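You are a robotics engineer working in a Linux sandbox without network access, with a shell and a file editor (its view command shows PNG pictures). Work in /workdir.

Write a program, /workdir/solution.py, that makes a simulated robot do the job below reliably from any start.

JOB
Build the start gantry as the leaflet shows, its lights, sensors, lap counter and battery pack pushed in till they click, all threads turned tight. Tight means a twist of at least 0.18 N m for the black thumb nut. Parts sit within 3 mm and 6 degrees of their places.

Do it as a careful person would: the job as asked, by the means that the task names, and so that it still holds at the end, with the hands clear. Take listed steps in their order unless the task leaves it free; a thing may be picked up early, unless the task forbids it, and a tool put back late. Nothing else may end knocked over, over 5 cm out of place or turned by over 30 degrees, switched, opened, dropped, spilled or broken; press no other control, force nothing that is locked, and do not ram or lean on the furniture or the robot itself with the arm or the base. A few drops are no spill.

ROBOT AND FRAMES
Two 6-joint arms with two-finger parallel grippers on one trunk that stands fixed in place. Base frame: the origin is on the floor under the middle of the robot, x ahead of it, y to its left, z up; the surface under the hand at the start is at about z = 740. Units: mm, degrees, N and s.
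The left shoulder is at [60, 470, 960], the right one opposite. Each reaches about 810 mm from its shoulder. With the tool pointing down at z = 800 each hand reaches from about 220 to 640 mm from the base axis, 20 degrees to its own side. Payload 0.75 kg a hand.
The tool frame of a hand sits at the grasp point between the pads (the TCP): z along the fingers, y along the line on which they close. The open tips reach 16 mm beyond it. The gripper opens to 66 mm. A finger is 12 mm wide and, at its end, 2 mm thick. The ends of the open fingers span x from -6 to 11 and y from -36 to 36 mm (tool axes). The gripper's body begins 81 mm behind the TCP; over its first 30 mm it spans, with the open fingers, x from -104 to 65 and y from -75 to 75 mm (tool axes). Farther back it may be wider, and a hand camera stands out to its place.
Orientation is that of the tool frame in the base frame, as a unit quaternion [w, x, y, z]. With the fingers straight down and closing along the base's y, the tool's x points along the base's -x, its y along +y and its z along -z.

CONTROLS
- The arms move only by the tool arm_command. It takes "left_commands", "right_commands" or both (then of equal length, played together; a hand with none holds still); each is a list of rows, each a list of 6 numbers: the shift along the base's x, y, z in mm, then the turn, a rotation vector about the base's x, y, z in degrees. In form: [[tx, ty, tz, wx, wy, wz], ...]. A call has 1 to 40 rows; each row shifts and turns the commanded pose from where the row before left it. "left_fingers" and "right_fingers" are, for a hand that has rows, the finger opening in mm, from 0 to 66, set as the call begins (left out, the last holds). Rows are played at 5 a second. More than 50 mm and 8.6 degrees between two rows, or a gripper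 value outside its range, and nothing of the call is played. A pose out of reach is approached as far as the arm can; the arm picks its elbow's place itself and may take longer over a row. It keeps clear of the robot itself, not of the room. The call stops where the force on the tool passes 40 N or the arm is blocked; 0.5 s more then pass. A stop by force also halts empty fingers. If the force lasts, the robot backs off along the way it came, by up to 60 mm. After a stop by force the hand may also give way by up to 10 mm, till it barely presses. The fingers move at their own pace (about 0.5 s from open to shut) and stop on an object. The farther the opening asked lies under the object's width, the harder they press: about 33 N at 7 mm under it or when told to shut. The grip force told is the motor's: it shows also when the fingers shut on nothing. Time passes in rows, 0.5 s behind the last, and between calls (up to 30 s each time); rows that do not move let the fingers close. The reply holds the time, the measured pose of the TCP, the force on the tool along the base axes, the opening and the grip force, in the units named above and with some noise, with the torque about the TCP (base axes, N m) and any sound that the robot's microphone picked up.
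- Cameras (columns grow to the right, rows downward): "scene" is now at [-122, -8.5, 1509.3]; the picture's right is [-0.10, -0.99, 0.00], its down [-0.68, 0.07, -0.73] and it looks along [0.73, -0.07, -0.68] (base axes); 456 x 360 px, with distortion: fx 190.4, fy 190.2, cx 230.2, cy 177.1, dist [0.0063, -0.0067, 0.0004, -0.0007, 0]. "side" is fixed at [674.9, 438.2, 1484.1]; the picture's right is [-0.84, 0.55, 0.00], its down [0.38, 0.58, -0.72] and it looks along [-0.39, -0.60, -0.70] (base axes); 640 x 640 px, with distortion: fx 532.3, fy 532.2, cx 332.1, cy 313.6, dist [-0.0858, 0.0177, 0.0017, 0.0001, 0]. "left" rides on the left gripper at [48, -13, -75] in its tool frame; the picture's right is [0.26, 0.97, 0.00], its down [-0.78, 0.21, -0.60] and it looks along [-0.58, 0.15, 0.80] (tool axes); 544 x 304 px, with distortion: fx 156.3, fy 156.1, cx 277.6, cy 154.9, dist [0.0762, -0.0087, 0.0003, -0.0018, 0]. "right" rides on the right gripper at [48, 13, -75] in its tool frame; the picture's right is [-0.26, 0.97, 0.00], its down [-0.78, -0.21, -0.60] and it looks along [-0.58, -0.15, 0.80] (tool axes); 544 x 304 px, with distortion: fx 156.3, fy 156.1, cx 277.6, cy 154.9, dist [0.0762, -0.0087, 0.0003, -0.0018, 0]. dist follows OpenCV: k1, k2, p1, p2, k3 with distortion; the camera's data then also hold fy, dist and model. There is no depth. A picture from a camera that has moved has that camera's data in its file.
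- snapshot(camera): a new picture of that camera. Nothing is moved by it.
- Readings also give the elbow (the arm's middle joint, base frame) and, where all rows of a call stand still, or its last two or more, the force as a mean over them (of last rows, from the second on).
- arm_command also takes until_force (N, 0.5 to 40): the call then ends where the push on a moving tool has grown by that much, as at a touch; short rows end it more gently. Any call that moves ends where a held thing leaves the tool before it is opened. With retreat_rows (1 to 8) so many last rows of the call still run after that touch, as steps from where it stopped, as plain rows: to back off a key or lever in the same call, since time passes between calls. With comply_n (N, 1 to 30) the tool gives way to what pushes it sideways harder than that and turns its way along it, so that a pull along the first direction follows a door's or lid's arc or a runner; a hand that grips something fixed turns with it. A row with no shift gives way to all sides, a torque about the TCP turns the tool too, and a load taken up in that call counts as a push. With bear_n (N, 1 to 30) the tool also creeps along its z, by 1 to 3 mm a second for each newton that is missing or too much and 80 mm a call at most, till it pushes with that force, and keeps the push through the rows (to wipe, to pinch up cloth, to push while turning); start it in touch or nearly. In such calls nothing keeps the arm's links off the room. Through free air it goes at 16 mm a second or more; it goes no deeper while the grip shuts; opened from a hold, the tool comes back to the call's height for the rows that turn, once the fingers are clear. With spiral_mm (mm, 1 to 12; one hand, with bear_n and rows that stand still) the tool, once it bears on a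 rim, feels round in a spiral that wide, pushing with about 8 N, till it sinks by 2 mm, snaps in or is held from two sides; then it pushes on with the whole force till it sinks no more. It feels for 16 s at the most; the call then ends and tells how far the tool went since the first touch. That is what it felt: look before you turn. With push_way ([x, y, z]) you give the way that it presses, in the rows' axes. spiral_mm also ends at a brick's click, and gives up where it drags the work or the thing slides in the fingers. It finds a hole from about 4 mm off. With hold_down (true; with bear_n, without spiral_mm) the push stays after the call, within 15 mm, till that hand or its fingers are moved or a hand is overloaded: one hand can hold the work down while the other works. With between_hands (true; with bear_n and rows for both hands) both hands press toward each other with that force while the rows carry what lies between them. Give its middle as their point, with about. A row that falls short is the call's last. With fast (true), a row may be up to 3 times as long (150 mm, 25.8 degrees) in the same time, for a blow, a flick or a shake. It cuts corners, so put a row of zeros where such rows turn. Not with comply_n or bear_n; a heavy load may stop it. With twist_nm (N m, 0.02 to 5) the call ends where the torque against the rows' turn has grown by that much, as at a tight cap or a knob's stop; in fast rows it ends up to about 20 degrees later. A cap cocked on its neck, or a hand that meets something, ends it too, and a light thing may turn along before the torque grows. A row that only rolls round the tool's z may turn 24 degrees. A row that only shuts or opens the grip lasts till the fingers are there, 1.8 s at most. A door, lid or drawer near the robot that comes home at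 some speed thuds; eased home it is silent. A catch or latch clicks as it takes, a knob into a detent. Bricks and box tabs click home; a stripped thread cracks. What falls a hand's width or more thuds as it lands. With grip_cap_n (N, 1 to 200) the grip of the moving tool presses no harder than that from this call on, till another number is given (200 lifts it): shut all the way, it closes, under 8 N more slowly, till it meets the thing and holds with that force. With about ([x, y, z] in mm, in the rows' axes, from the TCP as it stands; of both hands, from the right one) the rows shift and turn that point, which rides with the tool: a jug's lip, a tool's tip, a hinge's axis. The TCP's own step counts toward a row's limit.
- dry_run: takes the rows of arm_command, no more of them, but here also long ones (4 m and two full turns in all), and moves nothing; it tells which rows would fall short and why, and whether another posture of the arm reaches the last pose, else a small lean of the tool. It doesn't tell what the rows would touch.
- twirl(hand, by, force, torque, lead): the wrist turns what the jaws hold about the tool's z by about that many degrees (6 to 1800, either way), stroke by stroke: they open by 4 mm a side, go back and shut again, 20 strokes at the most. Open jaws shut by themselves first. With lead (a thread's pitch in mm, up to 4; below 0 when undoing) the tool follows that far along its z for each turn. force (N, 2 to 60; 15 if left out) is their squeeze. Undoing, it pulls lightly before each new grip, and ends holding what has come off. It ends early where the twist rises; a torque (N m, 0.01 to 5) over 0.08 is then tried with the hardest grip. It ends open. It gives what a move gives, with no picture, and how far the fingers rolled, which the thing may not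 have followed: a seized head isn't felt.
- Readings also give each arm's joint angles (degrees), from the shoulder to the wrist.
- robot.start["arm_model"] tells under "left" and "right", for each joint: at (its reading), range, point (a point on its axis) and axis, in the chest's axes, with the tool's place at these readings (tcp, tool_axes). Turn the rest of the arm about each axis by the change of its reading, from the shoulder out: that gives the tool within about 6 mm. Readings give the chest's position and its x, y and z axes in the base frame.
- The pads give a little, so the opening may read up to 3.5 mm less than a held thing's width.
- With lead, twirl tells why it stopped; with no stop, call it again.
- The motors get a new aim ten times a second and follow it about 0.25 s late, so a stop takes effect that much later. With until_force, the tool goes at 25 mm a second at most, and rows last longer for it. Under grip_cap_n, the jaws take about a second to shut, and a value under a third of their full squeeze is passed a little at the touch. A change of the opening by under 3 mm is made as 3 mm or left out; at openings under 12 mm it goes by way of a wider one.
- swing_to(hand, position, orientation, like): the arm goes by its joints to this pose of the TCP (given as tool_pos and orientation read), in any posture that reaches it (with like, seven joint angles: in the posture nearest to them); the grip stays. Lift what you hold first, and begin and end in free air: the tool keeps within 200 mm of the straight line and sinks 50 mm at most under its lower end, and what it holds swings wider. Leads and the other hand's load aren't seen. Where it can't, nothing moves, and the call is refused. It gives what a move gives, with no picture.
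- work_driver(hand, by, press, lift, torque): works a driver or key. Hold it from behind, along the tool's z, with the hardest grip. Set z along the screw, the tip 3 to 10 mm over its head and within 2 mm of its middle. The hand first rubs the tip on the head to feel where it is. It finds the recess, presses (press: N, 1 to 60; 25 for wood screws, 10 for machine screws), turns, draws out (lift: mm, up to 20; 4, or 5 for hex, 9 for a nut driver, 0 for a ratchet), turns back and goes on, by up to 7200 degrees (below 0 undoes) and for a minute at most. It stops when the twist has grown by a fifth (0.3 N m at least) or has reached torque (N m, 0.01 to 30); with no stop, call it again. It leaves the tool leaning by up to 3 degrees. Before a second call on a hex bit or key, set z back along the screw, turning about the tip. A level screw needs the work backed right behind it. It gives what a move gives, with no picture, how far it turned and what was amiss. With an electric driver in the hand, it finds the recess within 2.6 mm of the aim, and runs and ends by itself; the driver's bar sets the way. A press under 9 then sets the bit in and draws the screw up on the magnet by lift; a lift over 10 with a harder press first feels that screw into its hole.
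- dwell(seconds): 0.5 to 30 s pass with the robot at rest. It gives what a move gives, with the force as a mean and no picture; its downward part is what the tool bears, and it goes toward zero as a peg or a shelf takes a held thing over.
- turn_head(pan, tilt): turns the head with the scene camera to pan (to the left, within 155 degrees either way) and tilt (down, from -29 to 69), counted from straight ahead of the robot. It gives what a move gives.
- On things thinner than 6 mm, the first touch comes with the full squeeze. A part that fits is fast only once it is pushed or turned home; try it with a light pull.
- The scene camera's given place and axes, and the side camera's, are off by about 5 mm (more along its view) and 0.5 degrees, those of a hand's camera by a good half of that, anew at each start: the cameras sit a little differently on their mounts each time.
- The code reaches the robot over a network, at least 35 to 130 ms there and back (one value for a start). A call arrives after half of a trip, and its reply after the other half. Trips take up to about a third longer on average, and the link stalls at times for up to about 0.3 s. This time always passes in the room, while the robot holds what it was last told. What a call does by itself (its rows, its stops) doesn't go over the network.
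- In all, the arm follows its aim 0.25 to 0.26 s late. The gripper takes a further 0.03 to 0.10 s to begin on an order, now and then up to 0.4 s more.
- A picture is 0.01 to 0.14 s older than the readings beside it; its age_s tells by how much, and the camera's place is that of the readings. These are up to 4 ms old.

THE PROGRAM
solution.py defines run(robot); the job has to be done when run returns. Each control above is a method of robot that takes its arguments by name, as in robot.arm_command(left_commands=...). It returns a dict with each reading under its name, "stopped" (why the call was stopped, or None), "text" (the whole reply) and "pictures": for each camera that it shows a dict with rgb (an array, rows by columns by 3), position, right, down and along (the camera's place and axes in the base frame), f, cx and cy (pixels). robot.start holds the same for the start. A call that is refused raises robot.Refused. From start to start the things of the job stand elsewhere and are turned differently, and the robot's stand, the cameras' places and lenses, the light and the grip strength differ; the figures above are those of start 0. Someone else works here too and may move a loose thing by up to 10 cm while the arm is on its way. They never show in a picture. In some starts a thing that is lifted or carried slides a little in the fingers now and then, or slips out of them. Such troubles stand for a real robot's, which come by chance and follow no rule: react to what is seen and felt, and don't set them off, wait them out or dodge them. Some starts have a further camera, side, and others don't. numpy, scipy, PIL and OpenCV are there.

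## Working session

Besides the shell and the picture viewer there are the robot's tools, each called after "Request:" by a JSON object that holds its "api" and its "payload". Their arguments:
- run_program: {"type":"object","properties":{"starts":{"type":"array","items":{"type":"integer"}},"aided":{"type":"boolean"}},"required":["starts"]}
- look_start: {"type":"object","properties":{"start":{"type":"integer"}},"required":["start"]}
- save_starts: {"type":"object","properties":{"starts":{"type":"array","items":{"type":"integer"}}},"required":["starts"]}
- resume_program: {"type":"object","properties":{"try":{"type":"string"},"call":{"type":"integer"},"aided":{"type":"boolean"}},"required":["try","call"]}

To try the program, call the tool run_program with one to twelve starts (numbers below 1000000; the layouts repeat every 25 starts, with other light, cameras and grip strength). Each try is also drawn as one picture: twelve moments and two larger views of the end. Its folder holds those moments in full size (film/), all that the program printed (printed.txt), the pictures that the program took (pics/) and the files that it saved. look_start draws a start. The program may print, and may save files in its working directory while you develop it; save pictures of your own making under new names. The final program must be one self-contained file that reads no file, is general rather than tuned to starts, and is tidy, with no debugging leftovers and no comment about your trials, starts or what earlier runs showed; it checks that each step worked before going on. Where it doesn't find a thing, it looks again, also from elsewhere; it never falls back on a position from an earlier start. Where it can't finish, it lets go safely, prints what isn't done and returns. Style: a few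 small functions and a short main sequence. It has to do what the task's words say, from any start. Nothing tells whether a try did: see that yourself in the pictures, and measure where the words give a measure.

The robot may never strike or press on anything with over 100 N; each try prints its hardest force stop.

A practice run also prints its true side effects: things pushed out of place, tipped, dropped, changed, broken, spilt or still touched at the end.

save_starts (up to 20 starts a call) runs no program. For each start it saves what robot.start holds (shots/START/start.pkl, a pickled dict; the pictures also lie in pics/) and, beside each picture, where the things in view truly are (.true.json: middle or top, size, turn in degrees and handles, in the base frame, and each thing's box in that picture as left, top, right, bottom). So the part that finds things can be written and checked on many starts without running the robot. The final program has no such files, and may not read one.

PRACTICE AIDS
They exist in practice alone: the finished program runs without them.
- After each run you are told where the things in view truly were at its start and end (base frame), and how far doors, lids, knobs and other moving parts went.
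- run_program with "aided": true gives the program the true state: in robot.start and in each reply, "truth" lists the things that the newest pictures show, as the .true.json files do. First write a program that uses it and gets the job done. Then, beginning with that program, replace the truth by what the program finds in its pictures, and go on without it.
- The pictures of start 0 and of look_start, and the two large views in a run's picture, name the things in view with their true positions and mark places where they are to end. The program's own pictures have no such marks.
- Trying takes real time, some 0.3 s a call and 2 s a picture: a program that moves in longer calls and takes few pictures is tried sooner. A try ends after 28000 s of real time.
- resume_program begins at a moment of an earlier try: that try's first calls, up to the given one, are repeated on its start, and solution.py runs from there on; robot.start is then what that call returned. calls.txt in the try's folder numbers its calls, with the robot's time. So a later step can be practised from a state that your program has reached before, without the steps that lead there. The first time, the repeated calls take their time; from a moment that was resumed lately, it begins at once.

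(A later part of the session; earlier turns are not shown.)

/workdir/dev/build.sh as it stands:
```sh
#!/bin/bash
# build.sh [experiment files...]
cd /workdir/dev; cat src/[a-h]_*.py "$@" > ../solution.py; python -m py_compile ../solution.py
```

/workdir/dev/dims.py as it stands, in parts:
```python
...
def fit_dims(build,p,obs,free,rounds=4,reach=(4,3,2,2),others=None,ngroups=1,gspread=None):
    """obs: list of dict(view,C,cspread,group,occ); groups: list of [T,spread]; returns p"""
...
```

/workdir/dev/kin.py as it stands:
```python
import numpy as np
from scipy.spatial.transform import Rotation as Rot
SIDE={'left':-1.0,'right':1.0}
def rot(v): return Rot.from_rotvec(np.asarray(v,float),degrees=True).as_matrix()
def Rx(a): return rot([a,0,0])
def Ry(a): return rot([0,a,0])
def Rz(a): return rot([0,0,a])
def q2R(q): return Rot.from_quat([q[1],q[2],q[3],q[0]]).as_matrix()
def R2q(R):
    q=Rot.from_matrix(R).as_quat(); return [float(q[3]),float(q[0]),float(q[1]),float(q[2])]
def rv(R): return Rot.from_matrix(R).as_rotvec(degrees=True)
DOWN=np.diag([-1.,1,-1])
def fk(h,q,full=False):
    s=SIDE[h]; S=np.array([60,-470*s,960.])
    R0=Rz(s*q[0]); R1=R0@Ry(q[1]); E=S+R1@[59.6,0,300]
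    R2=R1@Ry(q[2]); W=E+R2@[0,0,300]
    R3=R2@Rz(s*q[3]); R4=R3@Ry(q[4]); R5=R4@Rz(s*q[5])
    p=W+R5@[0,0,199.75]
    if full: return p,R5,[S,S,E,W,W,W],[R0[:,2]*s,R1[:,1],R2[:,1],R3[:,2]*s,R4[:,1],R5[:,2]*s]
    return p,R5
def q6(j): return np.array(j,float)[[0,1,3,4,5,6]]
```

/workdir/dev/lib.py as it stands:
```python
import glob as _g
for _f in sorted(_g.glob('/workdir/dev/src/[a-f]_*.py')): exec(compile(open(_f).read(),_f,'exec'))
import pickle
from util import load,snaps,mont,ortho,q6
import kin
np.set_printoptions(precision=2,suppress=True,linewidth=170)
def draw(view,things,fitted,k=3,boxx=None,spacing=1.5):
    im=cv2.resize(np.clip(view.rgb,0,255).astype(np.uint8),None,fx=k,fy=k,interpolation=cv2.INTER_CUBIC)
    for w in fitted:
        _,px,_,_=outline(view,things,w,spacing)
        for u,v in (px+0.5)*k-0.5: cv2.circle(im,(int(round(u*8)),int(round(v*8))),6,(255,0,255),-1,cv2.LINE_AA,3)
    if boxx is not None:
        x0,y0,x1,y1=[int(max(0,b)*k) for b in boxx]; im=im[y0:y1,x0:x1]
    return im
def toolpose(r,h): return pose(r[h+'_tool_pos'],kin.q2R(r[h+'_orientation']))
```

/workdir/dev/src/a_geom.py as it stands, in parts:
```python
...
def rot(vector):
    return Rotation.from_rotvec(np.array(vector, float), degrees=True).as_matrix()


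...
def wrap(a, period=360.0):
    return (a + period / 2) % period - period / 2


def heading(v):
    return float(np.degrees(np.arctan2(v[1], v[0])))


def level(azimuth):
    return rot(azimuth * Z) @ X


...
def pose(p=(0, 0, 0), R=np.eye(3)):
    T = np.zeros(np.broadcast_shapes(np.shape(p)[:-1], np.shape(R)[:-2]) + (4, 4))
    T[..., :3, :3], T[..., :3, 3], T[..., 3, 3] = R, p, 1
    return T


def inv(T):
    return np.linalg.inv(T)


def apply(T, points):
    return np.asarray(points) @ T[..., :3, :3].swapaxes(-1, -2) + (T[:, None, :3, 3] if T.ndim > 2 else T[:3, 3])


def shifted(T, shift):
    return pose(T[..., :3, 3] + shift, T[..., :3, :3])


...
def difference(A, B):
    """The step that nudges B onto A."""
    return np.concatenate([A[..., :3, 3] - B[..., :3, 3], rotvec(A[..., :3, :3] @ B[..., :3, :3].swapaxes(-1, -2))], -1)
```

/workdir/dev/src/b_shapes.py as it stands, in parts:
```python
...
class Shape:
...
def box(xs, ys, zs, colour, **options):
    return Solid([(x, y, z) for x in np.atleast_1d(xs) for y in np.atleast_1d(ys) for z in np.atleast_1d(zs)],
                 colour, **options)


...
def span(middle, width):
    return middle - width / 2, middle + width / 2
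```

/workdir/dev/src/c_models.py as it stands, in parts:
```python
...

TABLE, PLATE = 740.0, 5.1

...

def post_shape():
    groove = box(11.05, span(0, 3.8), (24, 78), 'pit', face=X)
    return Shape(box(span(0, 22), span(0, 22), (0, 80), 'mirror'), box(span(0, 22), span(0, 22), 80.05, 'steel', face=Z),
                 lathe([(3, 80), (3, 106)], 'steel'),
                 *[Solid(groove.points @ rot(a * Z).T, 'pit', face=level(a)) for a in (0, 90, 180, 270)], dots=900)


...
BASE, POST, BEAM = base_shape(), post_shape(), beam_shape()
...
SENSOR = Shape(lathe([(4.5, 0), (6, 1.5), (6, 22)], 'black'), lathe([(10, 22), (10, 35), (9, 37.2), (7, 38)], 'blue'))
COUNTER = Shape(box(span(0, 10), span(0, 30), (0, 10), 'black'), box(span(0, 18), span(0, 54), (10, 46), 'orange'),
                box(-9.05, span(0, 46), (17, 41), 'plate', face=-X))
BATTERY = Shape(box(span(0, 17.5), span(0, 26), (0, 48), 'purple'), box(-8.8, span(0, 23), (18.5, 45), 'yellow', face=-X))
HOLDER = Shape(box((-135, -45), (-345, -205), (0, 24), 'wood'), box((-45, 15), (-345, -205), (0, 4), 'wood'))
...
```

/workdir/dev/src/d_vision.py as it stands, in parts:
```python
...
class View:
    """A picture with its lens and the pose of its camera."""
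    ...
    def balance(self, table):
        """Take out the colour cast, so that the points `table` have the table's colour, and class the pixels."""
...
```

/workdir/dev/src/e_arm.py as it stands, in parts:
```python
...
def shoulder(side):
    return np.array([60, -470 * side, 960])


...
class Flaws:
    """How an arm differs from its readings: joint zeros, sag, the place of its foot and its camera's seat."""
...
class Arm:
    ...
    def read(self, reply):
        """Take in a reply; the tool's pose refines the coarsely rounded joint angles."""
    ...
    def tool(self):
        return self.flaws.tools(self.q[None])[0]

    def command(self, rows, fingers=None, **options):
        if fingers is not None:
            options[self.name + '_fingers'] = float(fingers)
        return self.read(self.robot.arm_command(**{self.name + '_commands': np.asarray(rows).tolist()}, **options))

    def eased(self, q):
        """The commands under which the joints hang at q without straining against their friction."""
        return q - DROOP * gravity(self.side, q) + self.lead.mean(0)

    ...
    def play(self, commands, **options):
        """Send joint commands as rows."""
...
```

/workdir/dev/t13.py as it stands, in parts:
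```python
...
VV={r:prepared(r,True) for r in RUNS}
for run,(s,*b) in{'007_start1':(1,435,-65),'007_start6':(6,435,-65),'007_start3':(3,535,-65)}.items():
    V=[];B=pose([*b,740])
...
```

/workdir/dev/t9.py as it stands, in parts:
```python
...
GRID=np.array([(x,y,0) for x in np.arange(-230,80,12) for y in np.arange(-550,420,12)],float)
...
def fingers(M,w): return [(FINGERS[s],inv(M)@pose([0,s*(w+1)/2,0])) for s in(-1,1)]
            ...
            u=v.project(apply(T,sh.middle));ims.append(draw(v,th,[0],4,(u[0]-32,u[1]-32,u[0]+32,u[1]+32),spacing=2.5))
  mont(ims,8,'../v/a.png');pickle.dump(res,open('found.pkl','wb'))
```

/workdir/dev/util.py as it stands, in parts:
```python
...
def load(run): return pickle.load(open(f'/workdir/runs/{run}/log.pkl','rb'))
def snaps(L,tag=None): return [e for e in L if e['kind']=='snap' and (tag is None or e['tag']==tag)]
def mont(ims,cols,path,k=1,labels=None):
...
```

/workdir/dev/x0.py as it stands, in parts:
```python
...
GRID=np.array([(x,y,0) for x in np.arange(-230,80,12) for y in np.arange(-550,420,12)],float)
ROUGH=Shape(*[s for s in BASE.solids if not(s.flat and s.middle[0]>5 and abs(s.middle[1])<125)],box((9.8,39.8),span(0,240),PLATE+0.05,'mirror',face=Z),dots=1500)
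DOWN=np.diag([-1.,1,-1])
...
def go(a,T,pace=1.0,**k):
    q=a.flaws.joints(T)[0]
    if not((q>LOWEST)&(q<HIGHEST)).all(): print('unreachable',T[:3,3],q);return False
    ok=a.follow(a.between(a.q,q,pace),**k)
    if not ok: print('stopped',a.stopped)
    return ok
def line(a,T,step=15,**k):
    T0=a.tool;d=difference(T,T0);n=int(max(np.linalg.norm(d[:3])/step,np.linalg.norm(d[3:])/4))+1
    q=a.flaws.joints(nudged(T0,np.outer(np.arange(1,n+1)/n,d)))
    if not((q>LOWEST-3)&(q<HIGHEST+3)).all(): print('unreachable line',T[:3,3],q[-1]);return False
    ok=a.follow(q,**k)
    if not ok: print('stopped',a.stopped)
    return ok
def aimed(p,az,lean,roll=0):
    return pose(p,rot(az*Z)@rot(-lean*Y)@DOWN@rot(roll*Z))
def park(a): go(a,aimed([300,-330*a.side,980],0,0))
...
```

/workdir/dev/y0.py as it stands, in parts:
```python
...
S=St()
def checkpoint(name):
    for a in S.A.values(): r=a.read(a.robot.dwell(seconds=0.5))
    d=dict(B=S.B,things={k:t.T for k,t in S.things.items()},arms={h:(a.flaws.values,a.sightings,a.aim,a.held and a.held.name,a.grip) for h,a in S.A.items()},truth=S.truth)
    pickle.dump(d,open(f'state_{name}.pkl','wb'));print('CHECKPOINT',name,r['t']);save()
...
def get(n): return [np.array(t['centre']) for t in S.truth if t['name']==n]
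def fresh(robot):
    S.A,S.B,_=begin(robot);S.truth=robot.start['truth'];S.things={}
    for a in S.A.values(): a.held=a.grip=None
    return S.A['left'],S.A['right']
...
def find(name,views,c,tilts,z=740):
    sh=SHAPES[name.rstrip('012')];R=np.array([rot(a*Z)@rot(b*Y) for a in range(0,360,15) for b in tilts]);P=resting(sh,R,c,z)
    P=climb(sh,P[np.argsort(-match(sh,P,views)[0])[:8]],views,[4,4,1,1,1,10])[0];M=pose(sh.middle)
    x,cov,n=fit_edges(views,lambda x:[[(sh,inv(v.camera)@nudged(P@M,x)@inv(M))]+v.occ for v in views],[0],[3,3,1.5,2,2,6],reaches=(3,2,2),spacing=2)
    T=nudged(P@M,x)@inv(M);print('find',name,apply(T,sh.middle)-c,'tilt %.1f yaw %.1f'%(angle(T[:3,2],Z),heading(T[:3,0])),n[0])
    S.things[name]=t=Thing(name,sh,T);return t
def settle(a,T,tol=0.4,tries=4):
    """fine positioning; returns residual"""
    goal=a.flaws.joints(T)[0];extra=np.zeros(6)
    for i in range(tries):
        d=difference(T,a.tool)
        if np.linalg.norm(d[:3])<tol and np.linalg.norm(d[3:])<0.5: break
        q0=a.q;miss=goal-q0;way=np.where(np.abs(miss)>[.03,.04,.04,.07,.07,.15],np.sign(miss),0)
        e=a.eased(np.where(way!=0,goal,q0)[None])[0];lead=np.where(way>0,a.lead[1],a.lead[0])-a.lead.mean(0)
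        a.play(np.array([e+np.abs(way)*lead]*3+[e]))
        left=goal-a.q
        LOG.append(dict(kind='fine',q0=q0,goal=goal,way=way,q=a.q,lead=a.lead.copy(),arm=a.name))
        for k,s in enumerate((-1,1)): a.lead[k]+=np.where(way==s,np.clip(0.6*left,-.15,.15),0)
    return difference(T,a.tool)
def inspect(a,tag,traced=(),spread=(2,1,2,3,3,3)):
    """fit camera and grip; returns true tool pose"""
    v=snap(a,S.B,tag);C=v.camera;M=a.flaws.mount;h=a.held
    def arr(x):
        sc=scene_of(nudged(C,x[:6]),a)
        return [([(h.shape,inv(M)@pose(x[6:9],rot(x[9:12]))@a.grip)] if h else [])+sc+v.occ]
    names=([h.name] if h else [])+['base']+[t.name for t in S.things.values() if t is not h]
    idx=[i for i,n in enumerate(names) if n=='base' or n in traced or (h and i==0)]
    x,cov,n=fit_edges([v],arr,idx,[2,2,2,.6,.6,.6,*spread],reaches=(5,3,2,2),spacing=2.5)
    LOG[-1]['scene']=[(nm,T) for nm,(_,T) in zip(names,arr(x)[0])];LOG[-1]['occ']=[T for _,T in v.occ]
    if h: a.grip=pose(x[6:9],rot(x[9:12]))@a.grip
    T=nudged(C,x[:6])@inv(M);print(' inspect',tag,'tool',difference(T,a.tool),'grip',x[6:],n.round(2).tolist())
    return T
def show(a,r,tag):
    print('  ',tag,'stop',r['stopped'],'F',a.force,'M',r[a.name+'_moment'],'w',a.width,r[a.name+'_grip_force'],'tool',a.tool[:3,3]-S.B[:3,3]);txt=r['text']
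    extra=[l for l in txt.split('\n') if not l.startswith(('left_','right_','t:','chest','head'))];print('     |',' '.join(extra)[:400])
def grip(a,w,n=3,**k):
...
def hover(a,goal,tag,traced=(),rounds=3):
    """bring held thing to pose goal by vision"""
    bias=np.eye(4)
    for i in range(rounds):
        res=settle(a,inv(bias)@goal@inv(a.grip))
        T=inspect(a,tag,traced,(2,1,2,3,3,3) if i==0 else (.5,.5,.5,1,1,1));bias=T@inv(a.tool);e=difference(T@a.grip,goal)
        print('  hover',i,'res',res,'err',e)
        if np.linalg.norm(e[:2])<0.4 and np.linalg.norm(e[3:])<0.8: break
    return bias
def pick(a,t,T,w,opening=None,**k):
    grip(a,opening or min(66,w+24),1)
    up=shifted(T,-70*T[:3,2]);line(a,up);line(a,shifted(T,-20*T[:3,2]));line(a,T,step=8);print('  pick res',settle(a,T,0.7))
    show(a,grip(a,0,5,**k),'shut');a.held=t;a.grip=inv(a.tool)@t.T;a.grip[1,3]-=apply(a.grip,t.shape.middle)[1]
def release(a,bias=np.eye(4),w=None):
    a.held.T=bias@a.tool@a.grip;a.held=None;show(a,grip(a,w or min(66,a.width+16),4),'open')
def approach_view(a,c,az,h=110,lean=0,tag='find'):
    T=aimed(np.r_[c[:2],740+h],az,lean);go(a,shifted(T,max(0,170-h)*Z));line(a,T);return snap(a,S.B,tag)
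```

View /workdir/v/a.png

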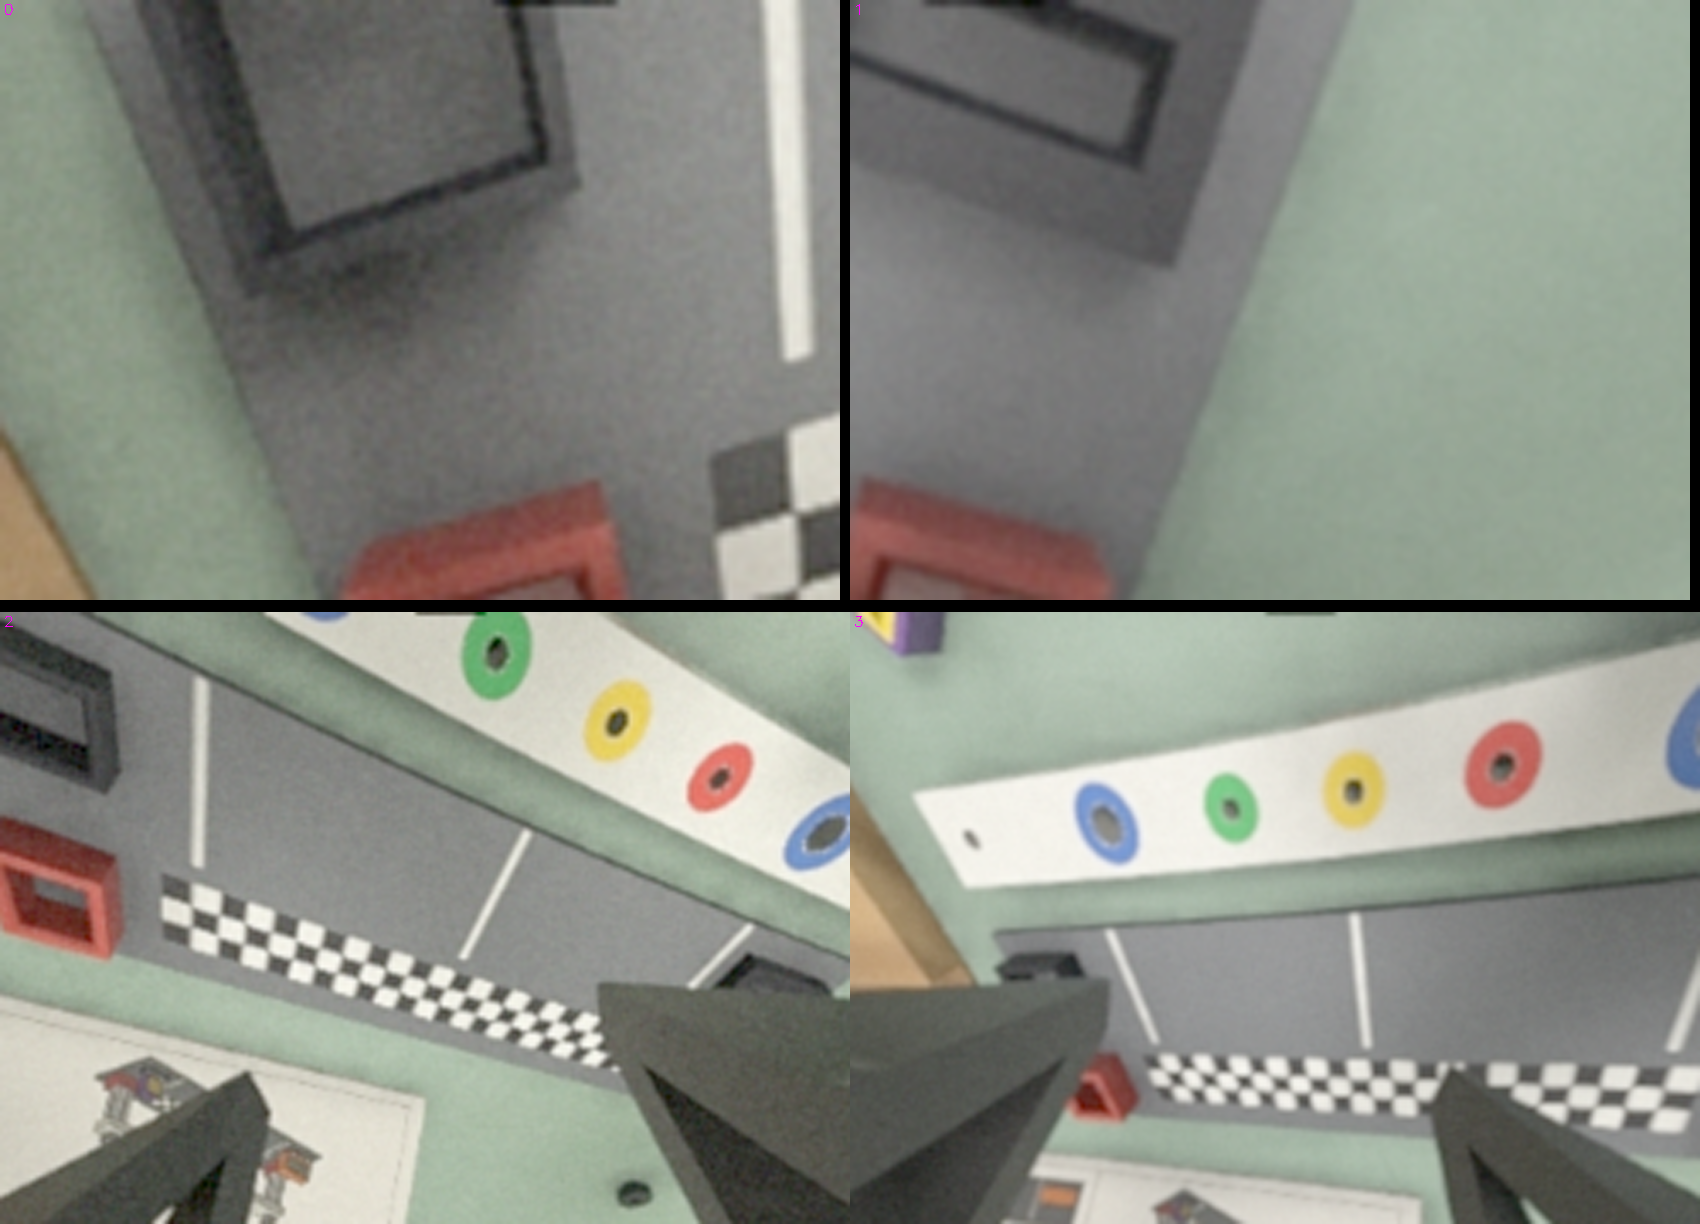

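```bash
cd /workdir/dev; sed -n 80,112p dims.py; cat > t18.py <<'E'
from lib import *
from dims import fit_dims
from t9 import GRID,fingers
def socket(x,y,outer,inner,top,colour,plate):
    (a,b),(c,d)=span(x,outer[0]),span(y,outer[1]);(e,f),(g,h)=span(x,inner[0]),span(y,inner[1]);z=(plate,top)
    return [box((a,e),(c,d),z,colour),box((f,b),(c,d),z,colour),box((e,f),(c,g),z,colour),box((e,f),(h,d),z,colour),
       box(e+.05,(g,h),z,'pit',face=X),box(f-.05,(g,h),z,'pit',face=-X),box((e,f),g+.05,z,'pit',face=Y),box((e,f),h-.05,z,'pit',face=-Y)]
def base_b(p):
    top=p['plate']
    s=[box((p['x0'],p['x1']),span(0,p['L']),(0,top),'plate'),box((p['c0'],p['c0']+30),span(0,240),top+0.05,'black',face=Z)]
    s+=[box(span(p['c0']+5+10*i,10),span(115-10*j,10),top+0.1,'white',face=Z) for i in range(3) for j in range(24) if (i+j)%2==0]
    s+=[box((p['l0'],p['l1']),span(y*p['ly'],p['lw']),top+0.1,'white',face=Z) for y in(-1,0,1)]
    for y in(-1,1): s+=socket(p['px'],y*p['py'],[p['pw']]*2,[p['pi']]*2,p['ph'],'red',top)
    s+=socket(p['cx'],p['cy'],(p['cw'],p['cl']),(p['ci'],p['cj']),p['ch'],'plate',top)+socket(p['bx'],p['by'],(p['bw'],p['bL']),(p['bi'],p['bj']),p['bh'],'plate',top)
    return Shape(*s)
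p=dict(plate=6,x0=-55,x1=55,L=350,c0=10,l0=-54,l1=2.5,ly=108.3,lw=3.1,px=25,pw=33,py=150,pi=23,ph=26,cx=-32,cw=22.7,cy=137.3,cl=53,ci=11,cj=31,ch=16,bx=-32,bw=26.1,by=-148.5,bL=35.1,bi=19,bj=27,bh=21)
obs=[]
for run,b in{'007_start1':(435,-65),'007_start6':(435,-65),'008_start18':(435,-65),'008_start0':(485,-115)}.items():
    B=pose([*b,740]);S=snaps(load(run))
    for e in S:
        if 'sight' in e: C=e['sight'][0]
        elif 'scene' in e and e['tag'] in('post','in'): C=B@inv(dict(e['scene'])['base'])
        else: continue
        if np.linalg.norm(C[:2,3]-B[:2,3])>230: continue
        v=View(e['pic'],C);v.balance(apply(B,GRID));v.likeness=v.evidence=None
        occ=fingers(Flaws(e['cam'],e['flaws']).mount,e['width'])
        if 'scene' in e: occ+=[(POST,e['scene'][0][1])]
        obs.append(dict(view=v,C=shifted(inv(B)@C,0.9*Z),cs=[3,3,3,1,1,1],group=0,occ=occ))
print(len(obs))
free={k:2 for k in p if k not in('c0','plate')}
p=fit_dims(base_b,p,obs,free,others=[[np.eye(4),[1e-3]*6]],rounds=5,reach=(4,3,2,2,2))
ims=[draw(o['view'],[(base_b(p),inv(o['C']))]+o['occ'],[0],3,(120,0,440,200),spacing=3) for o in [obs[i] for i in(7,0,36,39)]];mont(ims,2,'../v/a.png')
E
time python t18.py
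```

```text
                J[:,k]=f(T,P)/0.01
            for k in range(6):
                s=np.eye(6)[k]*0.01
                J[:,len(keys)+6*i+k]=f(inv(nudged(o['C'],s))@G,pts)/0.01
                J[:,len(keys)+6*no+6*o['group']+k]=f(inv(o['C'])@nudged(G,s),pts)/0.01
            Js.append(J);Ps.append(pl);Ss.append(sg)
        J=np.vstack(Js);pl=np.vstack(Ps);sg=np.vstack(Ss)
        for o in obs: o.setdefault('C0',o['C'])
        for g in groups:
            if len(g)<3: g.append(g[0])
        sp=np.r_[np.full(len(keys),3.0),np.concatenate([o['cs'] for o in obs]),np.concatenate([g[1] for g in groups])]
        x0=np.r_[np.zeros(len(keys)),np.concatenate([difference(o['C'],o['C0']) for o in obs]),np.concatenate([difference(g[0],g[2]) for g in groups])]
        x=np.zeros(N)
        for w in np.geomspace(reach[it],0.7,7):
            ms=pl-(J@x)[:,None];W=sg/(1+(ms/w)**2)**2;bi=np.arange(len(ms)),W.argmax(1)
            m,W=ms[bi],W[bi]/0.5
            H=J.T@(J*W[:,None])+np.diag(sp**-2.);x+=np.linalg.solve(H,J.T@(W*m)-(x+x0)/sp**2)
        p={**p,**{k:p[k]+x[i] for i,k in enumerate(keys)}}
        for i,o in enumerate(obs): o['C']=nudged(o['C'],x[len(keys)+6*i:][:6])
        for i,g in enumerate(groups): g[0]=nudged(g[0],x[len(keys)+6*no+6*i:][:6])
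    sd=np.sqrt(np.diag(np.linalg.inv(H)))
    print('agree %.2f rms %.2f'%((np.abs(m)<0.9).mean(),np.sqrt(np.mean(m[np.abs(m)<0.9]**2))),' '.join('%s=%.2f(%.2f)'%(k,p[k],sd[i]) for i,k in enumerate(keys)))
    return p
if __name__=='__main__':
    cal=pickle.load(open('cal.pkl','rb'));ims=[]
    for run,b in(('005_start1',(435,-65)),('005_start2',(435,-65)),('005_start14',(485,-65))):
        obs=[dict(view=View(e['pic']),C=c[1],cs=[8,8,8,3,3,3],group=0,occ=fingers(MOUNT[e['cam']],66)) for e,c in zip(snaps(load(run),'cal'),cal[run])]
        g=[[pose([*b,740]),[1e-3]*6]]
        p=fit_dims(base_b,base_p,obs,base_p,others=g,rounds=5,reach=(4,4,3,2,2))
        cal[run]=[(c[0],o['C'])+c[2:] for c,o in zip(cal[run],obs)]
        for o in(obs[2],obs[18]): ims.append(draw(o['view'],[(base_b(p),inv(o['C'])@g[0][0])]+o['occ'],[0,1,2],2,spacing=3))
    pickle.dump(cal,open('cal2.pkl','wb'))
    mont(ims[2:],2,'../v/a.png',0.85)
60
agree 0.94 rms 0.24 x0=-54.93(0.03) x1=55.32(0.03) L=351.18(0.08) l0=-54.26(0.07) l1=2.60(0.07) ly=108.45(0.02) lw=3.26(0.02) px=25.50(0.05) pw=33.51(0.07) py=150.90(0.04) pi=22.82(0.06) ph=25.10(0.07) cx=-33.53(0.05) cw=24.15(0.50) cy=140.60(0.07) cl=60.80(0.14) ci=8.09(0.10) cj=33.90(0.19) ch=15.27(0.11) bx=-32.37(0.05) bw=28.57(0.36) by=-148.31(0.05) bL=32.20(0.22) bi=21.15(0.09) bj=29.23(0.09) bh=24.85(0.10)
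real	1m27.108s
user	1m32.443s
sys	0m7.186s
```

```bash
cd /workdir/dev; python - <<'E'
s=open('t18.py').read()
s=s.replace("box((p['c0'],p['c0']+30),span(0,240),top+0.05,'black',face=Z)]","box((p['c0'],p['c0']+3*p['sx']),span(0,24*p['sy']),p['pz']+0.05,'black',face=Z)]")
s=s.replace("box(span(p['c0']+5+10*i,10),span(115-10*j,10),top+0.1,","box(span(p['c0']+p['sx']*(i+.5),p['sx']),span((11.5-j)*p['sy'],p['sy']),p['pz']+0.1,")
s=s.replace("span(y*p['ly'],p['lw']),top+0.1","span(y*p['ly'],p['lw']),p['lz']+0.1")
s=s.replace("p=dict(plate=6,","p=dict(plate=6,pz=6.3,lz=6.3,sx=10,sy=10,").replace("cl=53,ci=11,cj=31","cl=56,ci=9,cj=33").replace("bi=19,bj=27,bh=21","bi=20,bj=28,bh=23")
s=s.replace("free={k:2 for k in p if k not in('c0','plate')}","free={k:2 for k in p if k not in('x0','x1','plate','L','py')};obs=obs[::2]")
s=s.replace("[obs[i] for i in(7,0,36,39)]","[obs[i] for i in(3,0,18,19)]")
open('t18.py','w').write(s)
E
time python t18.py
```

```text
60
agree 0.94 rms 0.25 pz=6.37(0.07) lz=6.14(0.08) sx=10.01(0.01) sy=9.96(0.00) c0=9.44(0.04) l0=-54.41(0.10) l1=2.21(0.10) ly=107.94(0.03) lw=3.26(0.03) px=24.88(0.06) pw=33.31(0.09) pi=22.78(0.07) ph=25.48(0.09) cx=-33.80(0.07) cw=22.98(0.73) cy=139.53(0.08) cl=59.20(0.19) ci=8.63(0.14) cj=32.91(0.22) ch=14.97(0.17) bx=-33.16(0.07) bw=27.38(0.46) by=-147.57(0.06) bL=30.12(0.34) bi=20.31(0.11) bj=29.02(0.11) bh=26.95(0.14)
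real	0m42.272s
user	0m43.245s
sys	0m3.114s
```

View /workdir/v/a.png

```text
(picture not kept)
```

```bash
cd /workdir/dev; python - <<'E'
s=open('t18.py').read()
s=s.replace("p['ch'],'plate',top)","p['ch'],'black',top)[:4]").replace("p['bh'],'plate',top)","p['bh'],'black',top)[:4]")
s=s.replace("cx=-32,cw=22.7,cy=137.3,cl=56,ci=9,cj=33,ch=16,bx=-32,bw=26.1,by=-148.5,bL=35.1,bi=20,bj=28,bh=23","cx=-33,cw=22.7,cy=138,cl=54,ci=9,cj=33,ch=16,bx=-33,bw=26.1,by=-148,bL=35.1,bi=19,bj=28,bh=21")
s=s.replace("if k not in('x0','x1','plate','L','py')};obs=obs[::2]","if k not in('x0','x1','plate','L','py')};obs=obs[1::2]")
open('t18.py','w').write(s)
E
time python t18.py
```

```text
60
agree 0.95 rms 0.23 pz=6.22(0.05) lz=6.02(0.07) sx=10.02(0.01) sy=9.95(0.00) c0=9.54(0.04) l0=-54.28(0.10) l1=2.28(0.10) ly=107.94(0.04) lw=3.24(0.03) px=25.02(0.10) pw=33.07(0.11) pi=22.84(0.14) ph=25.50(0.11) cx=-33.11(0.05) cw=22.75(0.08) cy=136.66(0.06) cl=53.88(0.10) ci=6.90(0.09) cj=37.91(0.38) ch=16.74(0.12) bx=-32.97(0.06) bw=26.26(0.09) by=-148.12(0.05) bL=35.34(0.08) bi=18.24(0.09) bj=27.22(0.10) bh=21.68(0.11)
real	0m35.732s
user	0m36.021s
sys	0m2.473s
```

```bash
cd /workdir/dev; python - <<'E'
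s=open('src/c_models.py').read()
a=s.index('TABLE, PLATE');b=s.index('def post_shape')
s=s[:a]+'''TABLE, PLATE = 740.0, 6.0


def socket(x, y, outer, inner, top, colour):
    (a, b), (c, d), (e, f), (g, h) = span(x, outer[0]), span(y, outer[1]), span(x, inner[0]), span(y, inner[1])
    return [box(xs, ys, (PLATE, top), colour)
            for xs, ys in [((a, e), (c, d)), ((f, b), (c, d)), ((e, f), (c, g)), ((e, f), (h, d))]]


def base_shape():
    solids = [box(span(0, 110), span(0, 350), (0, PLATE), 'plate'),
              box((9.5, 39.5), span(0, 239), PLATE + 0.2, 'black', face=Z)]
    solids += [box(span(14.5 + 10 * i, 10), span(9.955 * (11.5 - j), 9.955), PLATE + 0.25, 'white', face=Z)
               for i in range(3) for j in range(24) if (i + j) % 2 == 0]
    solids += [box((-54.3, 2.3), span(y, 3.2), PLATE + 0.1, 'white', face=Z) for y in (-108, 0, 108)]
    solids += socket(-33, 137, (22.7, 54), (8, 33), 16.5, 'black')
    solids += socket(-33, -148, (26.3, 35.3), (18.3, 27.3), 21.8, 'black')
    for y in (-150, 150):
        solids += socket(25, y, (33.1, 33.1), (22.8, 22.8), 25.6, 'red')
    return Shape(*solids, dots=2500)


'''+s[b:]
s=s.replace("box(span(0, 10), span(0, 30), (0, 10), 'black')","box(span(0, 8), span(0, 32), (0, 10), 'black')").replace("box(span(0, 17.5), span(0, 26), (0, 48), 'purple')","box(span(0, 17.5), span(0, 26.5), (0, 48), 'purple')")
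open('src/c_models.py','w').write(s)
s=open('x0.py').read()
s=s.replace("box((9.8,39.8),span(0,240),PLATE+0.05,'mirror',face=Z)","box((9.5,39.5),span(0,240),PLATE+0.05,'mirror',face=Z)")
open('x0.py','w').write(s)
E
python - <<'E'
import sys;sys.path.insert(0,'/workdir/dev')
from lib import *
import os;os.chdir('/workdir/dev')
for run in('008_start18','008_start0'):
  for e in load(run):
    if e['kind']=='fine' and np.isfinite(e['goal']).all(): print(e['arm'][0],'miss',e['goal']-e['q0'],'left',e['goal']-e['q'],'lead',np.where(e['way']>0,e['lead'][1],np.where(e['way']<0,e['lead'][0],0)))
  break
E
```

```text
r miss [-0.1   0.18  0.18  0.12  0.13  0.01] left [-0.1   0.14 -0.01  0.01 -0.12  0.01] lead [-0.14  0.82  0.5   0.12  0.26  0.  ]
r miss [-0.1   0.14 -0.01  0.01 -0.12  0.01] left [ 0.02 -0.26  0.67  0.01 -0.51 -0.1 ] lead [-0.2   0.91  0.    0.   -0.26  0.  ]
r miss [ 0.02 -0.26  0.67  0.01 -0.51 -0.1 ] left [ 0.02 -0.17 -0.29 -0.08  0.51  0.02] lead [ 0.   -0.82  0.49  0.   -0.41  0.  ]
r miss [ 0.02 -0.17 -0.29 -0.08  0.51  0.02] left [ 0.01  0.08 -0.55  0.14  0.61 -0.  ] lead [ 0.   -0.92 -0.5  -0.12  0.19  0.  ]
r miss [ 0.04  0.16  0.02  0.03 -0.04  0.22] left [ 0.04  0.08 -0.01 -0.04 -0.24 -0.05] lead [0.14 0.76 0.   0.   0.   0.12]
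r miss [ 0.04  0.08 -0.01 -0.04 -0.24 -0.05] left [ 0.05  0.03  0.18 -0.07 -0.33 -0.25] lead [ 0.16  0.8   0.    0.   -0.26  0.  ]
r miss [ 0.05  0.03  0.18 -0.07 -0.33 -0.25] left [-0.16  0.03 -0.24 -0.07  0.28  0.04] lead [ 0.19  0.    0.34  0.   -0.41 -0.12]
r miss [-0.16  0.03 -0.24 -0.07  0.28  0.04] left [-0.    0.07 -0.09 -0.06  0.06 -0.05] lead [-0.19  0.   -0.65  0.    0.34  0.  ]
r miss [ 0.43 -0.24 -0.06 -0.79  0.51  1.06] left [ 0.1  -0.1   0.31 -0.19 -0.15  0.39] lead [ 0.1  -0.87 -0.7  -0.04  0.37  0.09]
r miss [ 0.1  -0.1   0.31 -0.19 -0.15  0.39] left [-0.01 -0.09  0.34  0.04 -0.04  0.08] lead [ 0.16 -0.93  0.2  -0.15 -0.26  0.24]
r miss [-0.01 -0.09  0.34  0.04 -0.04  0.08] left [-0.01 -0.06  0.32  0.05 -0.18  0.08] lead [ 0.   -0.99  0.35  0.    0.    0.  ]
r miss [-0.01 -0.06  0.32  0.05 -0.18  0.08] left [-0.01  0.16 -0.31  0.06  0.07  0.08] lead [ 0.   -1.02  0.5   0.   -0.28  0.  ]
r miss [ 0.04  0.18 -0.29 -0.06  0.15  0.02] left [-0.16 -0.02  0.14 -0.19 -0.12 -0.1 ] lead [ 0.15  0.82 -0.55  0.    0.28  0.  ]
r miss [-0.16 -0.02  0.14 -0.19 -0.12 -0.1 ] left [ 0.16 -0.01 -0.06 -0.17 -0.02  0.2 ] lead [-0.19  0.    0.35 -0.13 -0.24  0.  ]
r miss [ 0.16 -0.01 -0.06 -0.17 -0.02  0.2 ] left [ 0.05  0.02  0.09  0.11  0.1  -0.18] lead [ 0.05  0.   -0.47 -0.23  0.    0.29]
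r miss [ 0.05  0.02  0.09  0.11  0.1  -0.18] left [ 0.01  0.01 -0.04  0.02 -0.3  -0.01] lead [ 0.09  0.    0.31  0.13  0.21 -0.09]
l miss [-0.    0.02 -0.16  0.13  0.15 -0.13] left [ 0.01  0.02  0.32 -0.02 -0.28 -0.02] lead [ 0.    0.   -0.5   0.12  0.26  0.  ]
l miss [ 0.01  0.02  0.32 -0.02 -0.28 -0.02] left [ 0.06  0.05 -0.17 -0.04  0.16  0.16] lead [ 0.    0.    0.5   0.   -0.26  0.  ]
l miss [ 0.08  0.07 -0.11 -0.04  0.15  0.17] left [ 0.08 -0.21  0.   -0.14  0.14  0.14] lead [ 0.14  0.82 -0.35  0.    0.11  0.12]
l miss [ 0.08 -0.21  0.   -0.14  0.14  0.14] left [ 0.08 -0.12 -0.33 -0.01  0.13  0.27] lead [ 0.19 -0.82  0.   -0.12  0.19  0.  ]
l miss [ 0.08 -0.12 -0.33 -0.01  0.13  0.27] left [-0.12 -0.09  0.1  -0.03 -0.14  0.18] lead [ 0.24 -0.89 -0.35  0.    0.27  0.2 ]
l miss [-0.12 -0.09  0.1  -0.03 -0.14  0.18] left [-0.07 -0.08  0.1  -0.06 -0.05  0.05] lead [-0.14 -0.95  0.4   0.   -0.16  0.31]
l miss [ 0.27  0.35 -1.26 -0.8   1.52  0.75] left [ 0.17  0.38 -0.1  -0.14 -0.11  0.05] lead [ 0.17  0.69 -0.29 -0.12  0.19  0.34]
l miss [ 0.17  0.38 -0.1  -0.14 -0.11  0.05] left [-0.08 -0.07  0.13  0.06 -0.01  0.03] lead [ 0.27  0.84 -0.35 -0.21 -0.19  0.  ]
l miss [-0.08 -0.07  0.13  0.06 -0.01  0.03] left [ 0.21  0.13 -0.48 -0.11  0.19  0.2 ] lead [-0.18 -0.99  0.46  0.    0.    0.  ]
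l miss [ 0.21  0.13 -0.48 -0.11  0.19  0.2 ] left [-0.09 -0.06  0.04 -0.01 -0.01 -0.11] lead [ 0.23  0.8  -0.27 -0.17  0.13  0.37]
l miss [-0.05 -0.16  0.18 -0.09 -0.08 -0.35] left [-0.02  0.02 -0.31 -0.09  0.04  0.04] lead [-0.06 -0.91  0.31 -0.18 -0.2  -0.12]
l miss [-0.02  0.02 -0.31 -0.09  0.04  0.04] left [-0.04  0.04 -0.41 -0.    0.34  0.03] lead [ 0.    0.   -0.25 -0.23  0.    0.  ]
l miss [-0.04  0.04 -0.41 -0.    0.34  0.03] left [-0.04  0.03  0.58 -0.   -0.47  0.04] lead [-0.07  0.   -0.4   0.    0.12  0.  ]
l miss [-0.04  0.03  0.58 -0.   -0.47  0.04] left [-0.04  0.04  0.56  0.02 -0.39  0.03] lead [-0.1   0.    0.16  0.   -0.17  0.  ]
```

```bash
cd /workdir/dev; python - <<'E'
s=open('y0.py').read()
a=s.index('def settle');b=s.index('def inspect')
s=s[:a]+'''def settle(a,T,back=10):
    """run-up from above, ending eased"""
    line(a,shifted(T,back*Z),step=10);line(a,T,step=4,rest=2);a.play(a.eased(a.q[None]))
    return difference(T,a.tool)
'''+s[b:]
s=s.replace("print('  pick res',settle(a,T,0.7))","print('  pick res',difference(T,a.tool))")
s=s.replace("print('     |',' '.join(extra)[:400])","extra=[l for l in extra if 'joints allow' not in l];extra and print('     |',' '.join(extra)[:400])")
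s=s.replace("res=settle(a,inv(bias)@goal@inv(a.grip))","want=shifted(inv(bias)@goal@inv(a.grip),off);res=settle(a,want);off=0.8*res[:3]")
s=s.replace("    bias=np.eye(4)\n    for i in range(rounds)","    bias=np.eye(4);off=np.zeros(3)\n    for i in range(rounds)")
s+='''
def lower(a,bias,goal,steps,force=8):
    for dz in steps:
        line(a,inv(bias)@shifted(goal,dz*Z)@inv(a.grip),step=2.5,until_force=force);st=a.stopped
        print('   down',dz,'F',a.force,'part',difference(bias@a.tool@a.grip,goal))
        if a.aim is None: break
'''
open('y0.py','w').write(s)
E
cat > y1.py <<'E'
def post(a,name,c,y):
    az=heading(c-shoulder(a.side))
    vs=[approach_view(a,c-20*level(az+d),az+d,150) for d in(-25,25)]
    t=find(name,vs,c,[0]);yaw=heading(t.T[:3,0]);yaw=az+wrap(yaw-az,90)
    t.T=pose([*t.T[:2,3],740],rot(yaw*Z));T=aimed(t.T[:3,3]+62*Z,yaw,0);T=shifted(T,-3.5*T[:3,0])
    go(a,shifted(T,90*Z));pick(a,t,T,22);line(a,shifted(T,70*Z))
    goal=S.B@pose([25,y,31]);az=heading(goal[:3,3]-shoulder(a.side));goal=goal@pose(R=rot(90*round(az/90)*Z))
    go(a,shifted(goal@inv(a.grip),35*Z))
    bias=hover(a,goal,'post')
    lower(a,bias,goal,(-12,-27),12)
    show(a,a.command(np.zeros((5,6)),bear_n=12),'bear');a.aim=None
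    T=inspect(a,'in');print('  part',difference(T@a.grip,goal))
    release(a,T@inv(a.tool));t.T=shifted(goal,-25*Z);line(a,shifted(a.tool,60*Z));inspect(a,'after',[name]);line(a,shifted(a.tool,40*Z))
def beam(a):
    c=get('gantry beam')[0]
    vs=[approach_view(a,c+d*Y,az,130) for d,az in((40,90),(-30,-20))]
    t=find('beam',vs,c,[0]);yaw=heading(t.T[:3,0]);t.T=pose([*t.T[:2,3],740],rot(yaw*Z))
    T=aimed(t.T[:3,3]+19*Z,yaw+90,0);T=shifted(T,-4*T[:3,0]);go(a,shifted(T,90*Z));pick(a,t,T,32,52);line(a,shifted(T,135*Z))
    goal=S.B@pose([25,0,118]);line(a,shifted(goal@inv(a.grip),15*Z))
    bias=hover(a,goal,'beam',['post0','post1']);checkpoint('beam_hover')
    lower(a,bias,goal,(-8,-14,-22,-33),10)
    T=inspect(a,'beam low',['post0','post1']);print('  part',difference(T@a.grip,goal))
def run(robot):
    l,r=fresh(robot);checkpoint('cal')
    P=sorted(get('gantry post'),key=lambda c:c[1])
    post(r,'post0',P[0],-150);park(r)
    post(l,'post1',P[1],150);park(l);checkpoint('posts')
    beam(r);checkpoint('beam')
E
./build.sh x0.py y0.py y1.py
```

```text
(no output)
```

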